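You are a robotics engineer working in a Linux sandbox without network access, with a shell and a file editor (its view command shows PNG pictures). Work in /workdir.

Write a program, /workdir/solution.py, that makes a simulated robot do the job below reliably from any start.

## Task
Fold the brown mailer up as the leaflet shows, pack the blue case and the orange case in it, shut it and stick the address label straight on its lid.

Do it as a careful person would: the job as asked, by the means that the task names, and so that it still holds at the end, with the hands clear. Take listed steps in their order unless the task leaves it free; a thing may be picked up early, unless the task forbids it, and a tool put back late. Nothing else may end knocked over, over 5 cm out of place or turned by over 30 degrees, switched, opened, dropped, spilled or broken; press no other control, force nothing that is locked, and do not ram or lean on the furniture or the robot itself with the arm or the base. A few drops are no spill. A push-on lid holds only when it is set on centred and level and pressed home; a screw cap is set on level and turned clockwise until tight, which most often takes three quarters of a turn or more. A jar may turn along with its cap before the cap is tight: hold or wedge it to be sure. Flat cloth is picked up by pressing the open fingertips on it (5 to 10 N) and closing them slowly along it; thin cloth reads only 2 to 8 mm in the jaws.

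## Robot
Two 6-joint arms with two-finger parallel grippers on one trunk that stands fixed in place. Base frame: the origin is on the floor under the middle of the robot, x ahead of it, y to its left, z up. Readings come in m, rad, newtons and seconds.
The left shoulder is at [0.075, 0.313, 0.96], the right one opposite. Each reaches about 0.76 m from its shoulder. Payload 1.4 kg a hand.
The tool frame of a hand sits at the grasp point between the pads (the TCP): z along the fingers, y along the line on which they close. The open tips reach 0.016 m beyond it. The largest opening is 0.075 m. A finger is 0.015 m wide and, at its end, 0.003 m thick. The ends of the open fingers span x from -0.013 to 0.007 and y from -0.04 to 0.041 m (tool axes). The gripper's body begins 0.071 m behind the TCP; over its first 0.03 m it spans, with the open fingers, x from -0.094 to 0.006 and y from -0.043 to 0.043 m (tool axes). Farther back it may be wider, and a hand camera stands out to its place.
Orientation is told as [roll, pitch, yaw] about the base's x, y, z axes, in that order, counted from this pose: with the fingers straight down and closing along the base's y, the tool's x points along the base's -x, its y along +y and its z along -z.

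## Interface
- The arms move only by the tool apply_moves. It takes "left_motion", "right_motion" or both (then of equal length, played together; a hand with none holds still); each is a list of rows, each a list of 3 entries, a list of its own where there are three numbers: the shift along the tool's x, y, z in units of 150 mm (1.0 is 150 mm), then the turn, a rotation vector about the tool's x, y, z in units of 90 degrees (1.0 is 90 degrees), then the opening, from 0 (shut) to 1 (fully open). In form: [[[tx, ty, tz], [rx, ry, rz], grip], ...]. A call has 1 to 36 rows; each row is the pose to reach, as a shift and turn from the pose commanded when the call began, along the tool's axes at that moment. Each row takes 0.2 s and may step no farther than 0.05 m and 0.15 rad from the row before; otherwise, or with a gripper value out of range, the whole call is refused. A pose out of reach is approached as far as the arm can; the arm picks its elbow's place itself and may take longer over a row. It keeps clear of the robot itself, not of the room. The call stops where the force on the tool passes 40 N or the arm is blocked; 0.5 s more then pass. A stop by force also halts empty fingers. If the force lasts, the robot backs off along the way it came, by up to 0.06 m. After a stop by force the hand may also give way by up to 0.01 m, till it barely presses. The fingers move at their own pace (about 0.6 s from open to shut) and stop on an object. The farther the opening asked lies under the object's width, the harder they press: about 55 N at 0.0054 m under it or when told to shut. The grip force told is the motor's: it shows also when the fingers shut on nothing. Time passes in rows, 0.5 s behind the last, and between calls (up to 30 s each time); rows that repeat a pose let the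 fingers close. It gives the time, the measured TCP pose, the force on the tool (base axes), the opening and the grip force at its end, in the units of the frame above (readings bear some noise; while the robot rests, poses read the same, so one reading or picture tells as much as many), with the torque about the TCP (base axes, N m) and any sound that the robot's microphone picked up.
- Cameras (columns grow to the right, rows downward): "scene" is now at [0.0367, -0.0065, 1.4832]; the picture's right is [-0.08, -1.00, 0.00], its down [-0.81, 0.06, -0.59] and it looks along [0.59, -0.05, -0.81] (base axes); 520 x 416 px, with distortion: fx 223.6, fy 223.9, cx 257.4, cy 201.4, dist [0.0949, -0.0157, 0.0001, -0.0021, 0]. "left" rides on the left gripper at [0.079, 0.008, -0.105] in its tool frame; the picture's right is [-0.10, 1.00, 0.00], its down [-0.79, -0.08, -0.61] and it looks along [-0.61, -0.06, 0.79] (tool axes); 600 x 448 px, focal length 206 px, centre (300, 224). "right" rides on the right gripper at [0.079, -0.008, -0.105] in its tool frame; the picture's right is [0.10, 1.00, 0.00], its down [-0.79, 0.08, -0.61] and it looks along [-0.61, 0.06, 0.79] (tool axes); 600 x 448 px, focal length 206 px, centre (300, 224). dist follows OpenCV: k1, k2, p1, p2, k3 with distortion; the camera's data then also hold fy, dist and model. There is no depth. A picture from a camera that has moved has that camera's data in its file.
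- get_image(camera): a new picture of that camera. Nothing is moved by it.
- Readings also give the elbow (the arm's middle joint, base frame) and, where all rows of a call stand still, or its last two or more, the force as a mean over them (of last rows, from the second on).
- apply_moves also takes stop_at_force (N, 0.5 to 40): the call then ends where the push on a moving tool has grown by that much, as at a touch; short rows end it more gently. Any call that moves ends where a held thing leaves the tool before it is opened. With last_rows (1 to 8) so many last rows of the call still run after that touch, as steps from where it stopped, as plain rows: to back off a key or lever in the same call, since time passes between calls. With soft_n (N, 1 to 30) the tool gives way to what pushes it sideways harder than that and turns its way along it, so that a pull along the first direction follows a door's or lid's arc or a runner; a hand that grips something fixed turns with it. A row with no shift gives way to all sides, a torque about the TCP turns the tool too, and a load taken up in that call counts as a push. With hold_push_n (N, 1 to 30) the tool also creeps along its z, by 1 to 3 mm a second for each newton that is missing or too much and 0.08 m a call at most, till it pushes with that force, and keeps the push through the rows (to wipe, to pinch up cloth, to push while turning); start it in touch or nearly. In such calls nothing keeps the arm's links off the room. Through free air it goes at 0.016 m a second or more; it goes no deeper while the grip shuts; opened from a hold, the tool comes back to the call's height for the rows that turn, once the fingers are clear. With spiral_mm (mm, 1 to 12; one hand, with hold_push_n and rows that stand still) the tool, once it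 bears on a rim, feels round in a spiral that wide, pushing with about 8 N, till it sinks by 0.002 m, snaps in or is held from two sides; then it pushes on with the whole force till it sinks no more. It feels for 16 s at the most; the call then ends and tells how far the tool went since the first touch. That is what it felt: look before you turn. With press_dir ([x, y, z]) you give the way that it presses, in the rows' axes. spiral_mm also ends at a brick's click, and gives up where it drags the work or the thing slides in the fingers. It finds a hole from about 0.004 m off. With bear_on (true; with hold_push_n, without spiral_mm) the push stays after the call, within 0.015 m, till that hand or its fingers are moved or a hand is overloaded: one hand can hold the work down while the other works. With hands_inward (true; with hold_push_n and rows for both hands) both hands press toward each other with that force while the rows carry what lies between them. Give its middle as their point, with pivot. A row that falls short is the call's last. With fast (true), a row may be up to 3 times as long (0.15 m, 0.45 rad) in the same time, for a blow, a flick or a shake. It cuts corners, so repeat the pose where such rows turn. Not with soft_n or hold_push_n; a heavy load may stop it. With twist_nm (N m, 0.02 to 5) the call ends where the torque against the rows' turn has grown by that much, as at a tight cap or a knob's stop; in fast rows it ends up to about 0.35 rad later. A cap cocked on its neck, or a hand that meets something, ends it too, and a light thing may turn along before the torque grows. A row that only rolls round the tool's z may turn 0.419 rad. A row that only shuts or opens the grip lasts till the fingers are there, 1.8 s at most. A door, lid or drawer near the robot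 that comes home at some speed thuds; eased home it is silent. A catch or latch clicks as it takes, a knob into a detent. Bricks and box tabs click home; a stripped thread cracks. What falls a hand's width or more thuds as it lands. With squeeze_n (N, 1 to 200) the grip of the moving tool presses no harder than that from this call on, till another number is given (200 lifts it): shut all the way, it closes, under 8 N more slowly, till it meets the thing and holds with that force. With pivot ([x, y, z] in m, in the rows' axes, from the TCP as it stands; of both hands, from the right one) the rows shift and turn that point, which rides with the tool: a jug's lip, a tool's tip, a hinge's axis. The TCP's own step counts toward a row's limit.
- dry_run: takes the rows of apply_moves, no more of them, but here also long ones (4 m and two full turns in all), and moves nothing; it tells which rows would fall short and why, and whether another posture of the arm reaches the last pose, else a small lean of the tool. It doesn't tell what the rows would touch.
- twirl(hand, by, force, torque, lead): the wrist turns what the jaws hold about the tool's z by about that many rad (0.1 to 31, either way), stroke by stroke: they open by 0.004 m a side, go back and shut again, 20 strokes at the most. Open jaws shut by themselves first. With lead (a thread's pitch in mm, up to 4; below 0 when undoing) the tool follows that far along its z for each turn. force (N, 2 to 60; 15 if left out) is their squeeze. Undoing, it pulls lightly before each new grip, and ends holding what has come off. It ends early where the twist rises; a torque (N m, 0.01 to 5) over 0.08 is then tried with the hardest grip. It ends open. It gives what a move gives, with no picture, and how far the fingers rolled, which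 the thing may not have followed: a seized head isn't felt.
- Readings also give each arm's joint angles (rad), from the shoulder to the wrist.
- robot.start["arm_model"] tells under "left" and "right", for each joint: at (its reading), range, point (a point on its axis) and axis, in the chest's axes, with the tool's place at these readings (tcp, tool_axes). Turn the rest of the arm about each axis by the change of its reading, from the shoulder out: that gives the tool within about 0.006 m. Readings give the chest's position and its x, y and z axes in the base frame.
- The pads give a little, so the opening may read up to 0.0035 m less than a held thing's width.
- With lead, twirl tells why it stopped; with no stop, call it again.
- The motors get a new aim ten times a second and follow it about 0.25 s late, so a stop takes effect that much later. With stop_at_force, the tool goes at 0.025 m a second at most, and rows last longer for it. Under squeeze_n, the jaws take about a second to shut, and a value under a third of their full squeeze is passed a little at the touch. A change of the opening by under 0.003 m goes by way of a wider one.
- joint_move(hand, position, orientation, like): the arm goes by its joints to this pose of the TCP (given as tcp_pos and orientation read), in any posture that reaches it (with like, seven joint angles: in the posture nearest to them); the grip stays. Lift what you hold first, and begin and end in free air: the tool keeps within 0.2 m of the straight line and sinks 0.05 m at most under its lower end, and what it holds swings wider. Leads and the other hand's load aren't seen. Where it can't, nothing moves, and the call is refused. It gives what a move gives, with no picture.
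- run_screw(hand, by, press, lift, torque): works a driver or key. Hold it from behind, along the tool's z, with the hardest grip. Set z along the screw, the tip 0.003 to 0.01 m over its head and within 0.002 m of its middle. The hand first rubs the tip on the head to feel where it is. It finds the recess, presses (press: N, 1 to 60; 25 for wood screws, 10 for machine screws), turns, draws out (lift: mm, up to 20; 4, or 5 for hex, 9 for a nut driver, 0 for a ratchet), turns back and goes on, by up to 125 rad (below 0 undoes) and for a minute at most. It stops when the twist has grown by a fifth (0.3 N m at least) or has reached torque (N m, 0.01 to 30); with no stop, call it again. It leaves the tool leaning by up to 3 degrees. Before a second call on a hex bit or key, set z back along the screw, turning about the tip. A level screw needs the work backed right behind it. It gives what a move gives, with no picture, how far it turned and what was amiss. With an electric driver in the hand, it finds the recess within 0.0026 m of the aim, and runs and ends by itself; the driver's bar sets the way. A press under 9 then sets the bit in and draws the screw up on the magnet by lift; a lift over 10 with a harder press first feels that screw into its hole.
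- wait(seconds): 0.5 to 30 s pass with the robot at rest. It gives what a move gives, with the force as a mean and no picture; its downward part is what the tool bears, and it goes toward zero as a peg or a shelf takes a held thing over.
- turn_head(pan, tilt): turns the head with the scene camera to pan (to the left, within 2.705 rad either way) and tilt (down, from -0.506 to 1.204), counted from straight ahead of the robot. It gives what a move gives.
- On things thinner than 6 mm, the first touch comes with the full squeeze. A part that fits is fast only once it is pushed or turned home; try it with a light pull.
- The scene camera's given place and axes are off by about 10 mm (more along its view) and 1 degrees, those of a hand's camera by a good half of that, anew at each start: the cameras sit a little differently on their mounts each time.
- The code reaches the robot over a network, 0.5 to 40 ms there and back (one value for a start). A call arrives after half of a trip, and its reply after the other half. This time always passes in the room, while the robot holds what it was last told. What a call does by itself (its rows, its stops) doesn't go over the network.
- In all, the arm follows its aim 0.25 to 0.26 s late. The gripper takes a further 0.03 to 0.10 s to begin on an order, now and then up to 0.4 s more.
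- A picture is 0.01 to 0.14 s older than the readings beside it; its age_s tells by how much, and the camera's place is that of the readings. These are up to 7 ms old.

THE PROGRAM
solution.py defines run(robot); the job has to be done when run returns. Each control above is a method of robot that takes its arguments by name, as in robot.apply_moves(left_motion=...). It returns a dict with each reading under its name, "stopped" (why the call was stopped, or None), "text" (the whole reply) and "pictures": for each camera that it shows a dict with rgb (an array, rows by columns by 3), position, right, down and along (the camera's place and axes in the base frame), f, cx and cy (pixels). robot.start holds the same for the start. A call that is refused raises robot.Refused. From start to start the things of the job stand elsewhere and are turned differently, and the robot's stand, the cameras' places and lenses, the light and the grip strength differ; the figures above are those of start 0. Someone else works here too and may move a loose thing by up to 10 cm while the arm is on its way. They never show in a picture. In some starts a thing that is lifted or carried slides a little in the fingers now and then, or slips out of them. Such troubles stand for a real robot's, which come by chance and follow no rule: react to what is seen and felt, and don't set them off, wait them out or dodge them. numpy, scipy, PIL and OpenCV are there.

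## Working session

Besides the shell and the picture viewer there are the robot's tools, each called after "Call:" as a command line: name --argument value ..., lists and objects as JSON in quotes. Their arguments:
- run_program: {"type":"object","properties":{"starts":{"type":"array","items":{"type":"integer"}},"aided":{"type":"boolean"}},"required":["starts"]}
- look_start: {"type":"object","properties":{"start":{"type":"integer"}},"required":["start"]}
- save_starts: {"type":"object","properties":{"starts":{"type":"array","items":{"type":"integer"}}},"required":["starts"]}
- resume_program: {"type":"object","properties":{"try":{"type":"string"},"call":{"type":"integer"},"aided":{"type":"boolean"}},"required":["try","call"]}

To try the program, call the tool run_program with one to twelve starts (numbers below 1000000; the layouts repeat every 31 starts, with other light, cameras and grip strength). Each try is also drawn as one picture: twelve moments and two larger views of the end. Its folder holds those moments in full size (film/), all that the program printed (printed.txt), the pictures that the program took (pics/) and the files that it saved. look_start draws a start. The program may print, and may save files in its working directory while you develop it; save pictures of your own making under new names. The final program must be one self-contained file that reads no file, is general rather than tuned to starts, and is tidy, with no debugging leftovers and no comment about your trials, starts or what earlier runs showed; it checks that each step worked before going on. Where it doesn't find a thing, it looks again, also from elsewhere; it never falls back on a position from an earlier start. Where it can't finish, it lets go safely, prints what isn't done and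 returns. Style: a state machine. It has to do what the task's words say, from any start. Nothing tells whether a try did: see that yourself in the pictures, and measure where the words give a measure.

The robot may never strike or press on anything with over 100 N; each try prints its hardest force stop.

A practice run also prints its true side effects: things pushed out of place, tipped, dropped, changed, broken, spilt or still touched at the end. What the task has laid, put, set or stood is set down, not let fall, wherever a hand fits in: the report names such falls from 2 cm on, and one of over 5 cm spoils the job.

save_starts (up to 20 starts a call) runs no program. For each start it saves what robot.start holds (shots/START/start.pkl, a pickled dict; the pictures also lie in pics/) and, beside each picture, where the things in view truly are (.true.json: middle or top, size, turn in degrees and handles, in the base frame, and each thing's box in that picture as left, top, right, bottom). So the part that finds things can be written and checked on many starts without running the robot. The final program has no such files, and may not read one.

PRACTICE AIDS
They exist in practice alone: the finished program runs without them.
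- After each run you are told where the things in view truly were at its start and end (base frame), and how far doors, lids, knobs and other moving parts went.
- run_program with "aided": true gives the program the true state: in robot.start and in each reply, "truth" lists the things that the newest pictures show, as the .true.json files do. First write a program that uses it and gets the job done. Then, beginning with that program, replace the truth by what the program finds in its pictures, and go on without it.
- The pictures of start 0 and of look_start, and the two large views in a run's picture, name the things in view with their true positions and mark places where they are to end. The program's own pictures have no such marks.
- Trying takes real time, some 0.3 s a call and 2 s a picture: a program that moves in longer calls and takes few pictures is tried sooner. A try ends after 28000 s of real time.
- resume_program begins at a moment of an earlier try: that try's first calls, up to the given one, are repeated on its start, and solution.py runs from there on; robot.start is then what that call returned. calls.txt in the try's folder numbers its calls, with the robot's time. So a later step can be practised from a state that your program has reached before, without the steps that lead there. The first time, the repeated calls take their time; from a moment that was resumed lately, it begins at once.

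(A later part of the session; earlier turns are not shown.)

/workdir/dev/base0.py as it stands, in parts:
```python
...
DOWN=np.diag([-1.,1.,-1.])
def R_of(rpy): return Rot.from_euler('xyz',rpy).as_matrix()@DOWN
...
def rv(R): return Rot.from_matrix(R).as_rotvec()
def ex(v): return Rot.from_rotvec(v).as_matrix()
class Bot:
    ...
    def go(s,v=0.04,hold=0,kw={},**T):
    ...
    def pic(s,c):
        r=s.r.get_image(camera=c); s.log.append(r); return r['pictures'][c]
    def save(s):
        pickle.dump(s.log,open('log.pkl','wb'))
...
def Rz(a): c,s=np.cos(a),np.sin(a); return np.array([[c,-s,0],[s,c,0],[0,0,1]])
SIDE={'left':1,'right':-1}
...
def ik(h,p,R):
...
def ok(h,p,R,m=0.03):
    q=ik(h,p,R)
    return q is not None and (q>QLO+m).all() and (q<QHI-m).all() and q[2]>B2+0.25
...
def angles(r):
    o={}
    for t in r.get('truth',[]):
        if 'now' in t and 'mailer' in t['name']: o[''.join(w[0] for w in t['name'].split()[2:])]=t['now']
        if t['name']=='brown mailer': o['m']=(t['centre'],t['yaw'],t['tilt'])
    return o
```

Call:
run_program --starts '[21]' --aided true

```text
start 21: the program ran to its end; ended at 20 s after 24 calls; force stops 0; side effects: pin mailer is still touched; picture: runs/006_start21/film.png
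truly, at the start (base frame, m): brown mailer middle [0.296, 0.063, 0.741], turned -84.0 degrees; blue case middle [0.373, 0.293, 0.748], turned -24.0 degrees; brown mailer inside top [0.3, 0.063, 0.743], turned -84.0 degrees; orange case middle [0.518, 0.368, 0.748], turned -72.0 degrees; address label middle [0.515, -0.276, 0.815], turned -85.0 degrees; brown mailer right outer wall middle [0.308, -0.047, 0.741], turned to -0.0 degrees (shut 90.0, open 0.0); brown mailer right front ear middle [0.232, -0.046, 0.741], turned to -0.0 degrees (shut 90.0, open 0.0); brown mailer left inner wall middle [0.279, 0.234, 0.741], turned to -0.0 degrees (shut 90.0, open 0.0); brown mailer right wall top middle [0.311, -0.078, 0.741], turned to -0.0 degrees (shut 90.0, open 0.0); brown mailer left wall top middle [0.282, 0.204, 0.741], turned to -0.0 degrees (shut 90.0, open 0.0); brown mailer right inner wall middle [0.314, -0.108, 0.741], turned to -0.0 degrees (shut 90.0, open 0.0); brown mailer left outer wall middle [0.285, 0.173, 0.741], turned to -0.0 degrees (shut 90.0, open 0.0); brown mailer front wall middle [0.22, 0.055, 0.741], turned to 0.0 degrees (shut 90.0, open 0.0); brown mailer right back ear middle [0.382, -0.03, 0.741], turned to 0.0 degrees (shut 90.0, open 0.0); brown mailer left back ear middle [0.361, 0.172, 0.741], turned to 0.0 degrees (shut 90.0, open 0.0); brown mailer back wall middle [0.373, 0.071, 0.741], turned to -0.0 degrees (shut 90.0, open 0.0)
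truly, at the end (base frame, m): brown mailer middle [0.296, 0.063, 0.741], turned -84.0 degrees; blue case middle [0.373, 0.293, 0.748], turned -24.0 degrees; brown mailer inside top [0.3, 0.063, 0.743], turned -84.0 degrees; orange case middle [0.518, 0.368, 0.748], turned -72.0 degrees; address label middle [0.515, -0.276, 0.815], turned -85.0 degrees; brown mailer right inner wall middle [0.314, -0.108, 0.743], turned to 1.1 degrees (shut 90.0, open 0.0); brown mailer right wall top middle [0.311, -0.078, 0.742], turned to 1.0 degrees (shut 90.0, open 0.0); brown mailer right outer wall middle [0.308, -0.048, 0.742], turned to 0.3 degrees (shut 90.0, open 0.0); brown mailer left outer wall middle [0.285, 0.173, 0.741], turned to 0.0 degrees (shut 90.0, open 0.0); brown mailer back wall middle [0.373, 0.071, 0.741], turned to 0.0 degrees (shut 90.0, open 0.0); brown mailer front wall middle [0.22, 0.055, 0.741], turned to 0.0 degrees (shut 90.0, open 0.0); brown mailer left back ear middle [0.361, 0.171, 0.741], turned to 0.0 degrees (shut 90.0, open 0.0); brown mailer left front ear middle [0.211, 0.156, 0.742], turned to 0.0 degrees (shut 90.0, open 0.0); brown mailer left wall top middle [0.282, 0.204, 0.742], turned to -0.0 degrees (shut 90.0, open 0.0); brown mailer right back ear middle [0.382, -0.03, 0.742], turned to 0.0 degrees (shut 90.0, open 0.0); brown mailer right front ear middle [0.232, -0.046, 0.742], turned to 0.0 degrees (shut 90.0, open 0.0)
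truly, parts that move: brown mailer right outer wall turns from 90 (shut) to 0 (open) degrees: -0 at the start, -0 to 0.7 on the way, 0.3 at the end; brown mailer right front ear turns from 90 (shut) to 0 (open) degrees: -0 at the start, -0 to -0 on the way, 0 at the end; brown mailer left inner wall turns from 90 (shut) to 0 (open) degrees: -0 at the start, -0 to -0 on the way, -0 at the end; brown mailer right wall top turns from 90 (shut) to 0 (open) degrees: -0 at the start, -0 to 1 on the way, 1 at the end; brown mailer left wall top turns from 90 (shut) to 0 (open) degrees: -0 at the start, -0 to -0 on the way, -0 at the end; brown mailer right inner wall turns from 90 (shut) to 0 (open) degrees: -0 at the start, -0 to 1.1 on the way, 1.1 at the end; brown mailer left outer wall turns from 90 (shut) to 0 (open) degrees: -0 at the start, -0 to -0 on the way, 0 at the end; brown mailer front wall turns from 90 (shut) to 0 (open) degrees: 0 at the start, 0 to 0 on the way, 0 at the end
076 -0.0067] F [-0.8, -4.7, 7.3] None
left cmd [0.2924 0.0975 0.7353] err [0.001  0.0001 0.0249] rot [-0.0288  0.015   0.0055] F [-1.2, 7.6, 23.3] None
right cmd [ 0.3168 -0.1352  0.7711] err [ 0.0014 -0.0007  0.0119] rot [ 0.0053  0.0076 -0.0067] F [-0.2, -3.0, 7.5] None
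right cmd [ 0.3158 -0.1253  0.7751] err [ 0.0029 -0.0084  0.0083] rot [-0.0079  0.0204 -0.0277] F [1.4, -7.6, 9.0] None
{'m': ([0.296, 0.063, 0.741], -84.0, 0), 'riw': -0.0, 'rwt': -0.0, 'low': 0.0, 'bw': 0.0, 'fw': 0.0, 'row': 0.0, 'lbe': 0.0, 'lfe': 0.0, 'lwt': -0.0, 'rbe': 0.0, 'rfe': 0.0}
right cmd [ 0.3147 -0.1153  0.7771] err [ 0.0044 -0.0156  0.006 ] rot [-0.0453  0.0242 -0.0361] F [0.3, -7.9, 7.8] None
{'m': ([0.296, 0.063, 0.741], -84.0, 0), 'riw': -0.0, 'rwt': -0.0, 'low': 0.0, 'bw': 0.0, 'fw': 0.0, 'row': 0.0, 'lbe': 0.0, 'lfe': 0.0, 'lwt': -0.0, 'rbe': 0.0, 'rfe': 0.0}
right cmd [ 0.314  -0.1084  0.7791] err [ 0.0068 -0.0071  0.0045] rot [-0.0349 -0.0125 -0.0109] F [0.1, -2.9, 3.9] None
{'m': ([0.296, 0.063, 0.741], -84.0, 0), 'riw': -0.0, 'rwt': -0.0, 'low': 0.0, 'row': 0.0, 'bw': 0.0, 'fw': 0.0, 'lbe': 0.0, 'lfe': 0.0, 'lwt': -0.0, 'rbe': 0.0, 'rfe': 0.0}
right cmd [ 0.3137 -0.1054  0.7831] err [ 0.0069 -0.0093  0.001 ] rot [-0.0344 -0.0084 -0.0158] F [1.1, -5.2, 4.1] None
{'m': ([0.296, 0.063, 0.741], -84.0, 0), 'riw': -0.0, 'rwt': -0.0, 'low': 0.0, 'row': 0.0, 'bw': 0.0, 'fw': 0.0, 'lbe': 0.0, 'lfe': 0.0, 'lwt': -0.0, 'rbe': 0.0, 'rfe': 0.0}
right cmd [ 0.3134 -0.1024  0.7891] err [ 0.0048 -0.0119 -0.0042] rot [-0.0438 -0.0042 -0.0167] F [1.7, -5.4, 0.8] None
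{'m': ([0.296, 0.063, 0.741], -84.0, 0), 'riw': -0.0, 'rwt': -0.0, 'low': 0.0, 'row': 0.0, 'bw': 0.0, 'fw': 0.0, 'lbe': 0.0, 'lfe': 0.0, 'lwt': -0.0, 'rbe': 0.0, 'rfe': 0.0}
right cmd [ 0.313  -0.0984  0.7991] err [ 0.0047 -0.0144 -0.011 ] rot [-0.0683 -0.0107 -0.0139] F [1.9, -5.5, -1.9] None
{'m': ([0.296, 0.063, 0.741], -84.0, 0), 'riw': 0.7, 'rwt': 0.8, 'low': 0.0, 'row': 0.7, 'bw': 0.0, 'fw': 0.0, 'lbe': 0.0, 'lfe': 0.0, 'lwt': -0.0, 'rbe': 0.0, 'rfe': 0.0}
right cmd [ 0.3121 -0.0905  0.8091] err [-0.0009 -0.0042 -0.0058] rot [-0.0261  0.0093 -0.0016] F [-0.1, 0.1, 0.1] None
{'m': ([0.296, 0.063, 0.741], -84.0, 0), 'riw': 1.1, 'rwt': 1.0, 'row': 0.3, 'low': 0.0, 'bw': 0.0, 'fw': 0.0, 'lbe': 0.0, 'lfe': 0.0, 'lwt': -0.0, 'rbe': 0.0, 'rfe': 0.0}
{'m': ([0.296, 0.063, 0.741], -84.0, 0), 'riw': 1.1, 'rwt': 1.0, 'row': 0.3, 'low': 0.0, 'bw': 0.0, 'fw': 0.0, 'lbe': 0.0, 'lfe': 0.0, 'lwt': -0.0, 'rbe': 0.0, 'rfe': 0.0}
```

```bash
cd /workdir; grep cmd runs/006_start21/printed.txt | head -24 | sort -s -k1,1; cat > dev/show.py <<'EOF'
import sys,glob,cv2,numpy as np,os
# usage: show.py runprefix [names...|last N] ; hand pictures turned upright
d=sorted(glob.glob(f'/workdir/runs/{int(sys.argv[1]):03d}_*'))[0]
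fs=sorted(glob.glob(d+'/pics/*.png'))
a=sys.argv[2:]
if a[0]=='last': fs=fs[-int(a[1]):]
elif a[0]=='film': fs=sorted(glob.glob(d+'/film/*.png'))
else: fs=[f for n in a for f in fs if int(os.path.basename(f).split('_')[0])==int(n)]
ims=[]
for f in fs:
    im=cv2.imread(f)
    if 'scene' in f or 'film' in f:
        h,w=im.shape[:2]; im=cv2.resize(im[int(h*.27):int(h*.27)+int(w*.44*448/600),int(w*.28):int(w*.72)],(600,448),interpolation=cv2.INTER_CUBIC)
    else: im=cv2.rotate(im,cv2.ROTATE_180)
    cv2.putText(im,os.path.basename(f)[:-4],(3,18),0,0.6,(0,255,0),2); ims.append(im)
n=2 if len(ims) in(2,4) else min(3,len(ims))
while len(ims)%n: ims.append(ims[0]*0)
o=np.vstack([np.hstack(ims[i:i+n]) for i in range(0,len(ims),n)])
if o.shape[1]>1500: o=cv2.resize(o,None,fx=0.8,fy=0.8,interpolation=cv2.INTER_AREA)
cv2.imwrite('/workdir/my/a.png',o)
EOF
python3 dev/show.py 6 last 4
```

```text
left cmd [0.3  0.42 1.  ] err [-0.0004 -0.0015 -0.0007] rot [0.002 0.    0.002] F [-0.7, -0.3, -1.3] None
left cmd [0.2924 0.0975 0.8053] err [0.0006 0.0015 0.0008] rot [ 0.0057 -0.0064  0.0013] F [-0.2, 1.2, 0.8] None
left cmd [0.2924 0.0975 0.7753] err [0.002  0.0004 0.0019] rot [ 0.0009 -0.009   0.0013] F [0.1, 0.3, 1.3] None
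left cmd [0.2924 0.0975 0.7673] err [ 0.0016 -0.      0.0009] rot [ 0.0027 -0.0068 -0.0007] F [-0.6, -0.4, -0.1] None
left cmd [0.2924 0.0975 0.7633] err [ 0.0014 -0.0002  0.0007] rot [ 0.0009 -0.009  -0.0007] F [0.3, 0.1, 0.6] None
left cmd [0.2924 0.0975 0.7593] err [ 0.0009 -0.      0.0029] rot [ 0.0009 -0.009  -0.0007] F [-0.1, 0.4, 1.7] None
left cmd [0.2924 0.0975 0.7553] err [ 0.0005 -0.0003  0.0061] rot [-0.0015 -0.0052 -0.0017] F [-0.9, 2.5, 7.3] None
left cmd [0.2924 0.0975 0.7513] err [ 0.0007 -0.0002  0.0099] rot [-0.0048 -0.0025  0.0003] F [-1.3, 3.5, 9.1] None
left cmd [0.2924 0.0975 0.7473] err [ 0.0006 -0.0003  0.0136] rot [-0.0067 -0.0027  0.0023] F [-0.4, 3.9, 13.1] None
left cmd [0.2924 0.0975 0.7433] err [ 0.001  -0.0006  0.0175] rot [-0.0124  0.0027  0.0033] F [-0.1, 5.5, 15.4] None
left cmd [0.2924 0.0975 0.7393] err [ 0.0013 -0.0004  0.0211] rot [-0.0202  0.0099  0.0054] F [-1.9, 7.5, 20.5] None
left cmd [0.2924 0.0975 0.7353] err [0.001  0.0001 0.0249] rot [-0.0288  0.015   0.0055] F [-1.2, 7.6, 23.3] None
right cmd [ 0.3  -0.42  1.  ] err [ 0.0013 -0.0004 -0.0013] rot [-0.009 -0.002 -0.003] F [-0.9, 1.0, -0.4] None
right cmd [ 0.3168 -0.1352  0.8291] err [ 0.0021 -0.002   0.0003] rot [-0.0048 -0.0116  0.0012] F [-0.9, 0.0, 0.2] None
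right cmd [ 0.3168 -0.1352  0.7991] err [ 0.0007 -0.0013  0.0009] rot [-0.0053 -0.0066  0.0013] F [0.0, -0.5, 0.3] None
right cmd [ 0.3168 -0.1352  0.7911] err [ 0.0007 -0.0013  0.0001] rot [-0.0058 -0.0026  0.0013] F [-0.6, 0.0, 0.1] None
right cmd [ 0.3168 -0.1352  0.7871] err [ 0.0012 -0.0005  0.0005] rot [-0.0058 -0.0026  0.0013] F [0.9, -1.1, 0.5] None
right cmd [ 0.3168 -0.1352  0.7831] err [ 0.0009 -0.0008  0.0007] rot [-0.006  -0.0006  0.0013] F [0.2, -1.3, 1.8] None
right cmd [ 0.3168 -0.1352  0.7791] err [ 0.0008 -0.0004  0.0042] rot [-0.006  -0.0006  0.0013] F [-0.8, -1.8, 2.9] None
right cmd [ 0.3168 -0.1352  0.7751] err [ 0.0011 -0.0007  0.0082] rot [ 0.0008  0.0021 -0.0017] F [-0.7, -2.4, 5.8] None
right cmd [ 0.3168 -0.1352  0.7711] err [ 0.0013 -0.0007  0.0117] rot [ 0.0043  0.0075 -0.0067] F [-1.0, -3.4, 9.7] None
right cmd [ 0.3168 -0.1352  0.7711] err [ 0.0013 -0.0007  0.0119] rot [ 0.0053  0.0076 -0.0067] F [-0.6, -3.6, 7.8] None
right cmd [ 0.3168 -0.1352  0.7711] err [ 0.0014 -0.0007  0.0119] rot [ 0.0053  0.0076 -0.0067] F [-0.8, -4.7, 7.3] None
right cmd [ 0.3168 -0.1352  0.7711] err [ 0.0014 -0.0007  0.0119] rot [ 0.0053  0.0076 -0.0067] F [-0.2, -3.0, 7.5] None
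```

View /workdir/my/a.png

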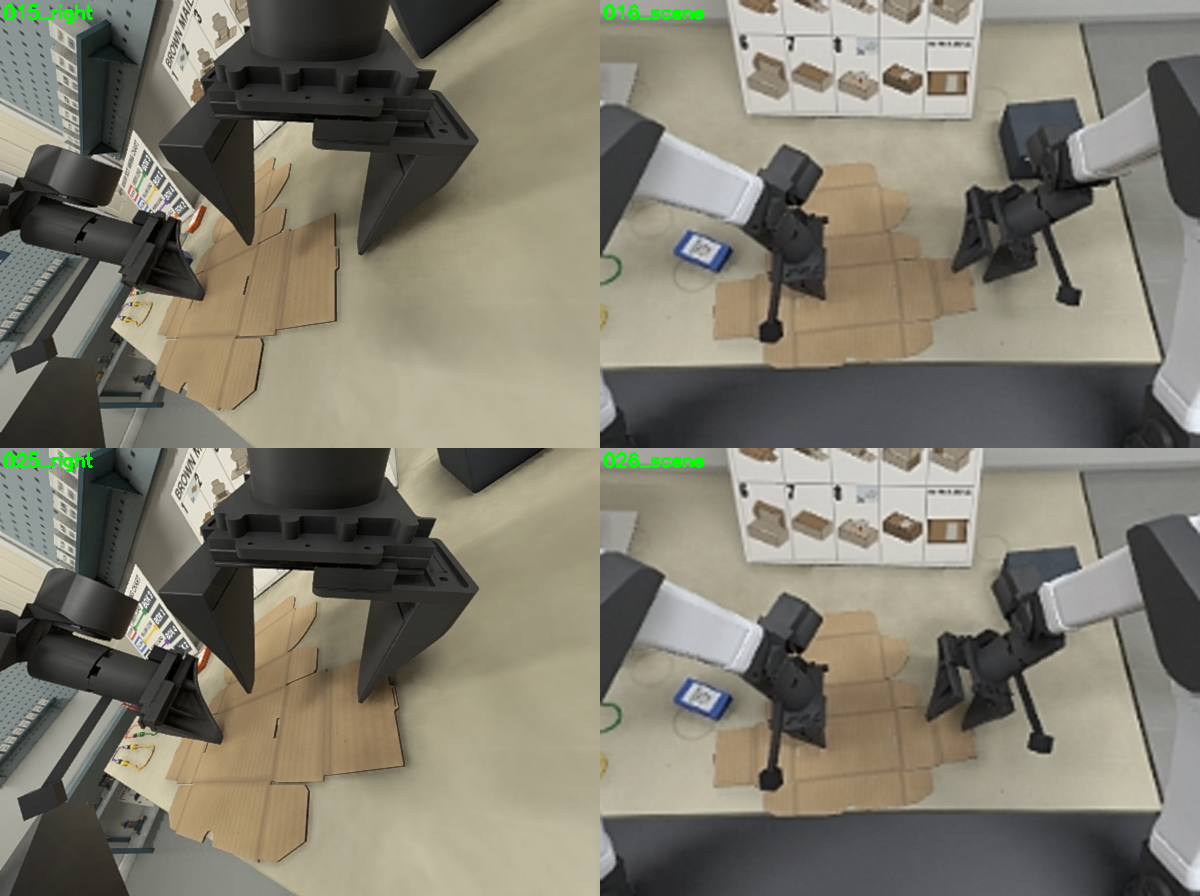

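```bash
cd /workdir; cat dev/base0.py > solution.py; cat >> solution.py <<'EOF'
def run(robot):
    b=Bot(robot)
    b.go(left=([0.3,0.42,1.0],R_of([0,0,0]),1),right=([0.3,-0.42,1.0],R_of([0,0,0]),1))
    b.pic('scene')
    M=Rz(np.radians(-88)); c=np.array([0.431,-0.007,0.74])
    W=lambda x,y,z: c+M@[x,y,z]
    RL=R_of([-0.55,-0.1,0.0]); tipL=np.array([0,0,0.016])
    b.go(left=(W(-0.04,0.03,0.04)-RL@tipL,RL,0))
    b.go(v=0.01,left=(W(-0.04,0.03,-0.008)-RL@tipL,RL,0))
    r=b.go(v=0.01,left=(W(-0.04,-0.01,-0.008)-RL@tipL,RL,0)); print(angles(r))
    m=angles(r)['m']; M=Rz(np.radians(m[1])); c=np.array([m[0][0],m[0][1],0.74])
    RR=R_of([0,-0.95,0.5]); tipR=np.array([0,0,0.016])
    def T(rad,ang,x=0.03):
        a=np.radians(ang); return (W(x,-0.0494-rad*np.cos(a),0.0015+rad*np.sin(a))-RR@tipR,RR,0)
    print([ok('right',*T(0.042,a)[:2]) for a in (-30,0,45,90,150)])
    b.go(right=T(0.1,30)); b.go(right=T(0.09,-15)); b.pic('right')
    b.go(v=0.01,right=T(0.047,-25)); b.pic('right')
    for a in (-10,0,10,25,40,25,0):
        r=b.go(v=0.005,right=T(0.045,a)); print(a,angles(r).get('fw'),angles(r).get('m'))
    for a in (30,50,70,90,70,50,30):
        r=b.go(v=0.005,right=T(0.042,a)); print(a,angles(r).get('fw'),angles(r).get('m'))
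    b.pic('right');b.pic('scene')
    for k in range(3):
        r=robot.wait(seconds=10); print(angles(r).get('fw'))
    b.save()
EOF
```

```text
(no output)
```

Call:
run_program --starts '[13]' --aided true

```text
start 13: the program ran to its end; ended at 59 s after 29 calls; force stops 0; side effects: pin mailer is still touched; picture: runs/007_start13/film.png
truly, at the start (base frame, m): brown mailer middle [0.431, -0.007, 0.741], turned -88.0 degrees; blue case middle [0.578, 0.268, 0.748], turned 11.0 degrees; brown mailer inside top [0.435, -0.006, 0.743], turned -88.0 degrees; orange case middle [0.593, 0.175, 0.748], turned 90.0 degrees; address label middle [0.512, -0.339, 0.815], turned -79.0 degrees; brown mailer right front ear middle [0.359, -0.11, 0.741], turned to -0.0 degrees (shut 90.0, open 0.0); brown mailer right outer wall middle [0.434, -0.118, 0.741], turned to -0.0 degrees (shut 90.0, open 0.0); brown mailer front wall middle [0.354, -0.009, 0.741], turned to 0.0 degrees (shut 90.0, open 0.0); brown mailer right wall top middle [0.435, -0.148, 0.741], turned to -0.0 degrees (shut 90.0, open 0.0); brown mailer left front ear middle [0.352, 0.092, 0.741], turned to -0.0 degrees (shut 90.0, open 0.0); brown mailer right inner wall middle [0.436, -0.178, 0.741], turned to -0.0 degrees (shut 90.0, open 0.0); brown mailer left inner wall middle [0.426, 0.165, 0.741], turned to -0.0 degrees (shut 90.0, open 0.0); brown mailer left wall top middle [0.427, 0.135, 0.741], turned to -0.0 degrees (shut 90.0, open 0.0); brown mailer left outer wall middle [0.428, 0.104, 0.741], turned to -0.0 degrees (shut 90.0, open 0.0); brown mailer right back ear middle [0.51, -0.106, 0.741], turned to 0.0 degrees (shut 90.0, open 0.0); brown mailer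 back wall middle [0.508, -0.004, 0.741], turned to -0.0 degrees (shut 90.0, open 0.0)
truly, at the end (base frame, m): brown mailer middle [0.415, -0.012, 0.741], turned -86.0 degrees; blue case middle [0.578, 0.268, 0.748], turned 11.0 degrees; brown mailer inside top [0.419, -0.012, 0.743], turned -86.0 degrees; orange case middle [0.593, 0.175, 0.748], turned 90.0 degrees; address label middle [0.512, -0.339, 0.815], turned -79.0 degrees; brown mailer left outer wall middle [0.407, 0.099, 0.742], turned to 0.0 degrees (shut 90.0, open 0.0); brown mailer left back ear middle [0.483, 0.095, 0.742], turned to 0.0 degrees (shut 90.0, open 0.0); brown mailer back wall middle [0.492, -0.006, 0.742], turned to 0.0 degrees (shut 90.0, open 0.0); brown mailer left wall top middle [0.404, 0.129, 0.742], turned to -0.0 degrees (shut 90.0, open 0.0); brown mailer front wall middle [0.338, -0.018, 0.742], turned to 0.0 degrees (shut 90.0, open 0.0); brown mailer left front ear middle [0.332, 0.084, 0.742], turned to 0.0 degrees (shut 90.0, open 0.0); brown mailer left inner wall middle [0.402, 0.159, 0.742], turned to -0.0 degrees (shut 90.0, open 0.0); brown mailer left lid wing middle [0.56, 0.091, 0.742], turned to 0.0 degrees (shut 90.0, open 0.0); brown mailer right front ear middle [0.347, -0.119, 0.742], turned to -0.0 degrees (shut 90.0, open 0.0); brown mailer lid middle [0.567, -0.001, 0.742], turned to -0.0 degrees (shut 90.0, open 0.0); brown mailer right outer wall middle [0.423, -0.123, 0.741], turned to -0.0 degrees (shut 90.0, open 0.0)
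truly, parts that move: brown mailer right front ear turns from 90 (shut) to 0 (open) degrees: -0 at the start, -0 to -0 on the way, -0 at the end; brown mailer right outer wall turns from 90 (shut) to 0 (open) degrees: -0 at the start, -0 to -0 on the way, -0 at the end; brown mailer front wall turns from 90 (shut) to 0 (open) degrees: 0 at the start, 0 to 0 on the way, 0 at the end; brown mailer right wall top turns from 90 (shut) to 0 (open) degrees: -0 at the start, -0 to -0 on the way, -0 at the end; brown mailer left front ear turns from 90 (shut) to 0 (open) degrees: -0 at the start, -0 to -0 on the way, 0 at the end; brown mailer right inner wall turns from 90 (shut) to 0 (open) degrees: -0 at the start, -0 to -0 on the way, -0 at the end; brown mailer left inner wall turns from 90 (shut) to 0 (open) degrees: -0 at the start, -0 to -0 on the way, -0 at the end; brown mailer left wall top turns from 90 (shut) to 0 (open) degrees: -0 at the start, -0 to -0 on the way, -0 at the end
7275] err [ 0.0057 -0.0744  0.1193] rot [-0.0474  0.1961 -0.0921] F [0.3, 0.4, 1.1] None
right cmd [ 0.3159 -0.0546  0.7309] err [-0.0358 -0.081   0.1105] rot [-0.0582  0.2067 -0.0943] F [-0.1, -0.4, -1.6] None
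right cmd [ 0.3142 -0.0547  0.743 ] err [-0.0304 -0.0796  0.1099] rot [-0.0534  0.2022 -0.098 ] F [-0.6, 1.0, -0.3] None
-10 0.0 ([0.416, -0.012, 0.741], -86.0, 0)
right cmd [ 0.3135 -0.0548  0.7508] err [-0.0297 -0.0802  0.1102] rot [-0.0546  0.2016 -0.0995] F [-0.6, 0.1, -1.0] None
0 0.0 ([0.416, -0.012, 0.741], -86.0, 0)
right cmd [ 0.3142 -0.0547  0.7586] err [-0.0287 -0.0799  0.1091] rot [-0.0556  0.2034 -0.0975] F [-1.4, 0.1, -0.6] None
10 0.0 ([0.416, -0.012, 0.741], -86.0, 0)
right cmd [ 0.3177 -0.0545  0.7698] err [-0.0261 -0.0797  0.109 ] rot [-0.055   0.2025 -0.0995] F [0.0, -0.2, -0.5] None
25 0.0 ([0.416, -0.012, 0.741], -86.0, 0)
right cmd [ 0.324  -0.054   0.7797] err [-0.0231 -0.0792  0.1086] rot [-0.0501  0.1982 -0.0974] F [-0.9, -1.0, 0.5] None
40 0.0 ([0.416, -0.012, 0.741], -86.0, 0)
right cmd [ 0.3177 -0.0545  0.7698] err [-0.0245 -0.0806  0.1102] rot [-0.0567  0.2051 -0.0945] F [1.2, 0.5, 0.3] None
25 0.0 ([0.416, -0.012, 0.741], -86.0, 0)
right cmd [ 0.3135 -0.0548  0.7508] err [-0.028  -0.0801  0.1131] rot [-0.0525  0.1993 -0.0949] F [-0.3, -1.2, 0.4] None
0 0.0 ([0.416, -0.012, 0.741], -86.0, 0)
right cmd [ 0.3221 -0.0541  0.7718] err [-0.0253 -0.0802  0.108 ] rot [-0.054   0.2019 -0.0987] F [0.0, 0.0, -0.4] None
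30 0.0 ([0.416, -0.012, 0.741], -86.0, 0)
right cmd [ 0.3315 -0.0535  0.783 ] err [-0.0244 -0.0806  0.1062] rot [-0.0523  0.1994 -0.0969] F [-2.0, -0.1, -1.1] None
50 0.0 ([0.416, -0.012, 0.741], -86.0, 0)
right cmd [ 0.3441 -0.0526  0.7903] err [-0.0222 -0.0816  0.1048] rot [-0.0514  0.1976 -0.0979] F [0.0, -0.7, 0.2] None
70 0.0 ([0.415, -0.012, 0.741], -86.0, 0)
right cmd [ 0.3584 -0.0516  0.7928] err [-0.0238 -0.0844  0.101 ] rot [-0.0562  0.2053 -0.0995] F [-1.1, -0.2, 0.0] None
90 0.0 ([0.415, -0.012, 0.741], -86.0, 0)
right cmd [ 0.3441 -0.0526  0.7903] err [-0.0194 -0.0802  0.1059] rot [-0.0504  0.1959 -0.0931] F [0.2, 0.8, -0.1] None
70 0.0 ([0.415, -0.012, 0.741], -86.0, 0)
right cmd [ 0.3315 -0.0535  0.783 ] err [-0.0216 -0.0797  0.1067] rot [-0.0559  0.2033 -0.0945] F [0.9, 0.4, -0.2] None
50 0.0 ([0.415, -0.012, 0.741], -86.0, 0)
right cmd [ 0.3221 -0.0541  0.7718] err [-0.0244 -0.0798  0.1091] rot [-0.0559  0.2033 -0.0945] F [-0.3, -0.2, -0.9] None
30 0.0 ([0.415, -0.012, 0.741], -86.0, 0)
0.0
0.0
0.0
```

```bash
cd /workdir; head -12 runs/007_start13/printed.txt | cut -c1-200; python3 -c "
import pickle
L=pickle.load(open('runs/007_start13/log.pkl','rb'))
for r in L:
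    for l in r['text'].split('\n'):
        if 'reach' in l or 'short' in l or 'clear' in l: print(r.get('time'),l)
"; python3 dev/show.py 7 last 4
```

```text
left cmd [0.3  0.42 1.  ] err [-0.0006 -0.0003  0.0001] rot [0.005 0.    0.002] F [-1.6, -0.5, -0.8] None
right cmd [ 0.3  -0.42  1.  ] err [-0.0011 -0.001  -0.0004] rot [-0.007 -0.002  0.002] F [-1.1, -0.2, -0.4] None
left cmd [0.4582 0.0424 0.7936] err [-0.0035  0.0046  0.002 ] rot [ 0.007  -0.001   0.0007] F [-1.6, 0.2, 0.8] None
left cmd [0.4582 0.0424 0.7456] err [0.002  0.0016 0.0049] rot [ 0.    -0.007  0.004] F [-2.5, 0.9, 1.2] None
left cmd [0.4182 0.041  0.7456] err [ 0.009  -0.0017  0.0043] rot [-0.0188 -0.028   0.0028] F [1.3, 0.4, 0.8] None
{'m': ([0.417, -0.012, 0.741], -86.0, 0), 'low': 0.0, 'bw': 0.0, 'lbe': 0.0, 'lwt': -0.0, 'fw': 0.0, 'lfe': 0.0, 'liw': -0.0, 'llw': 0.0, 'l': -0.0, 'row': 0.0, 'rbe': 0.0}
[np.True_, np.True_, np.True_, np.True_, np.True_]
right cmd [ 0.272  -0.0577  0.8008] err [ 0.0056 -0.0745  0.046 ] rot [-0.0466  0.1943 -0.0921] F [0.6, -0.2, 1.1] None
right cmd [ 0.2717 -0.0577  0.7275] err [ 0.0057 -0.0744  0.1193] rot [-0.0474  0.1961 -0.0921] F [0.3, 0.4, 1.1] None
right cmd [ 0.3159 -0.0546  0.7309] err [-0.0358 -0.081   0.1105] rot [-0.0582  0.2067 -0.0943] F [-0.1, -0.4, -1.6] None
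right cmd [ 0.3142 -0.0547  0.743 ] err [-0.0304 -0.0796  0.1099] rot [-0.0534  0.2022 -0.098 ] F [-0.6, 1.0, -0.3] None
-10 0.0 ([0.416, -0.012, 0.741], -86.0, 0)
10.4 right hand out of reach, approached as far as the arm can: row 9 (row 9: the arm would meet the robot's body; short by 0.014 m and 0.035 rad)
11.1 right hand out of reach, approached as far as the arm can: row 1 (row 1: the arm would meet the robot's body; short by 0.037 m and 0.0 rad)
12.1 right hand out of reach, approached as far as the arm can: row 2 (row 2: the arm would meet the robot's body; short by 0.011 m and 0.0 rad)
```

View /workdir/my/a.png

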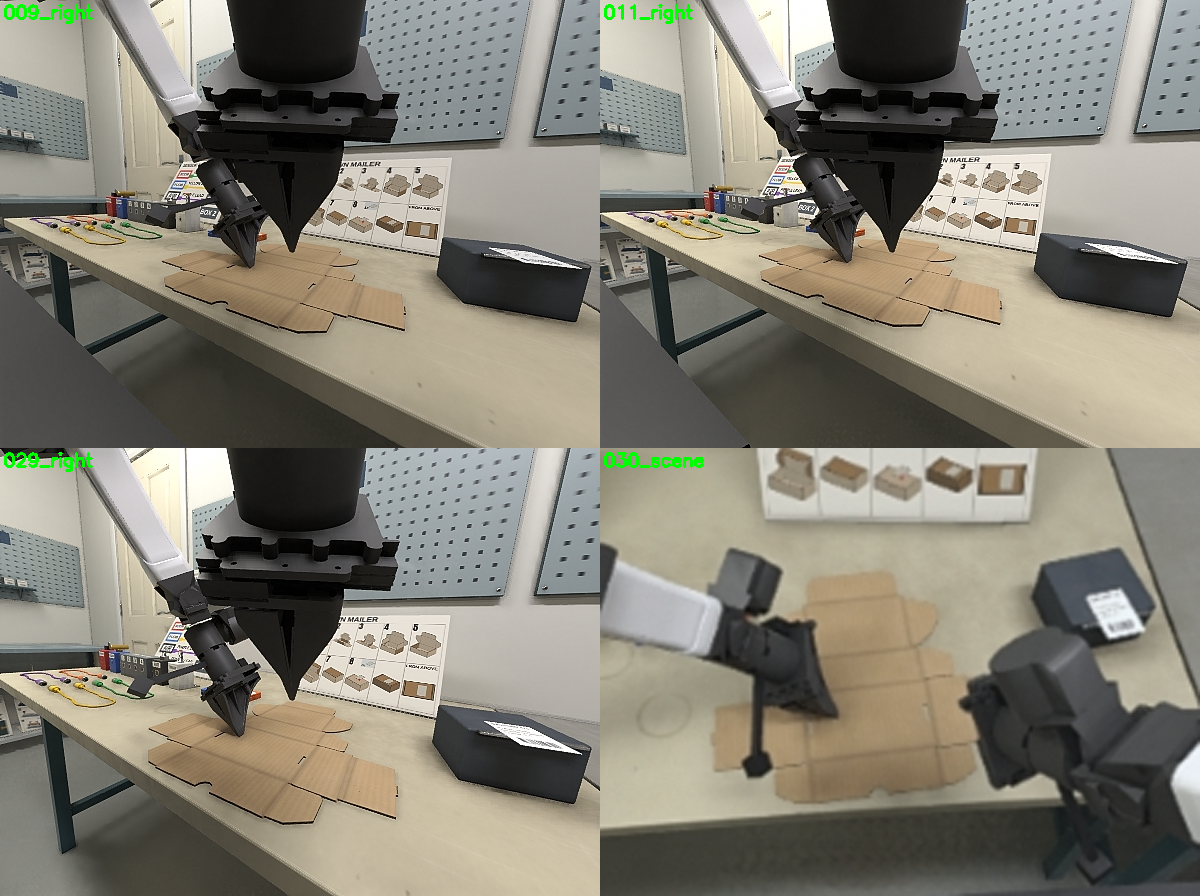

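```bash
cd /workdir; cat dev/base0.py > solution.py; cat >> solution.py <<'EOF'
def run(robot):
    b=Bot(robot)
    b.go(left=([0.3,0.42,1.0],R_of([0,0,0]),1),right=([0.3,-0.42,1.0],R_of([0,0,0]),1))
    b.pic('scene')
    m=angles(b.log[-1])['m']; c=np.array([m[0][0],m[0][1],0.74])
    rng=np.random.default_rng(3)
    for h in ('left','right'):
        s=SIDE[h]; poses=[]
        while len(poses)<16:
            R=Rz(rng.uniform(-1.3,1.3)-s*0.3)@DOWN
            R=ex(np.r_[rng.uniform(-0.1,0.8)*-s,rng.uniform(-0.6,0.25),0])@R
            p=c+np.r_[rng.uniform(-0.07,0.1),rng.uniform(-0.05,0.12)*s,rng.uniform(0.08,0.2)]
            if not ok(h,p,R,0.1): continue
            q=ik(h,p,R)
            if q[2]>2.0: continue
            cam=p+R@[0.079,0,-0.105]
            if cam[2]<0.83: continue
            d=R.T@(c-cam); d/=np.linalg.norm(d)
            if d@[-0.25,0,0.97]<0.9: continue
            poses.append((p,R))
        cur=(b.p[h],b.R[h]); order=[]
        while poses:
            i=int(np.argmin([np.linalg.norm(p-cur[0])*5+np.linalg.norm(rv(R.T@cur[1])) for p,R in poses])); cur=poses.pop(i); order.append(cur)
        order+=order[-2:-6:-1]
        for i,(p,R) in enumerate(order):
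            b.go(hold=1,**{h:(p,R,1 if i%4==0 else 0)}); b.pic(h)
            if i==5: b.pic('scene')
        b.go(**{h:([0.3,0.42*s,1.0],R_of([0,0,0]),1)})
    b.save()
EOF
```

```text
(no output)
```

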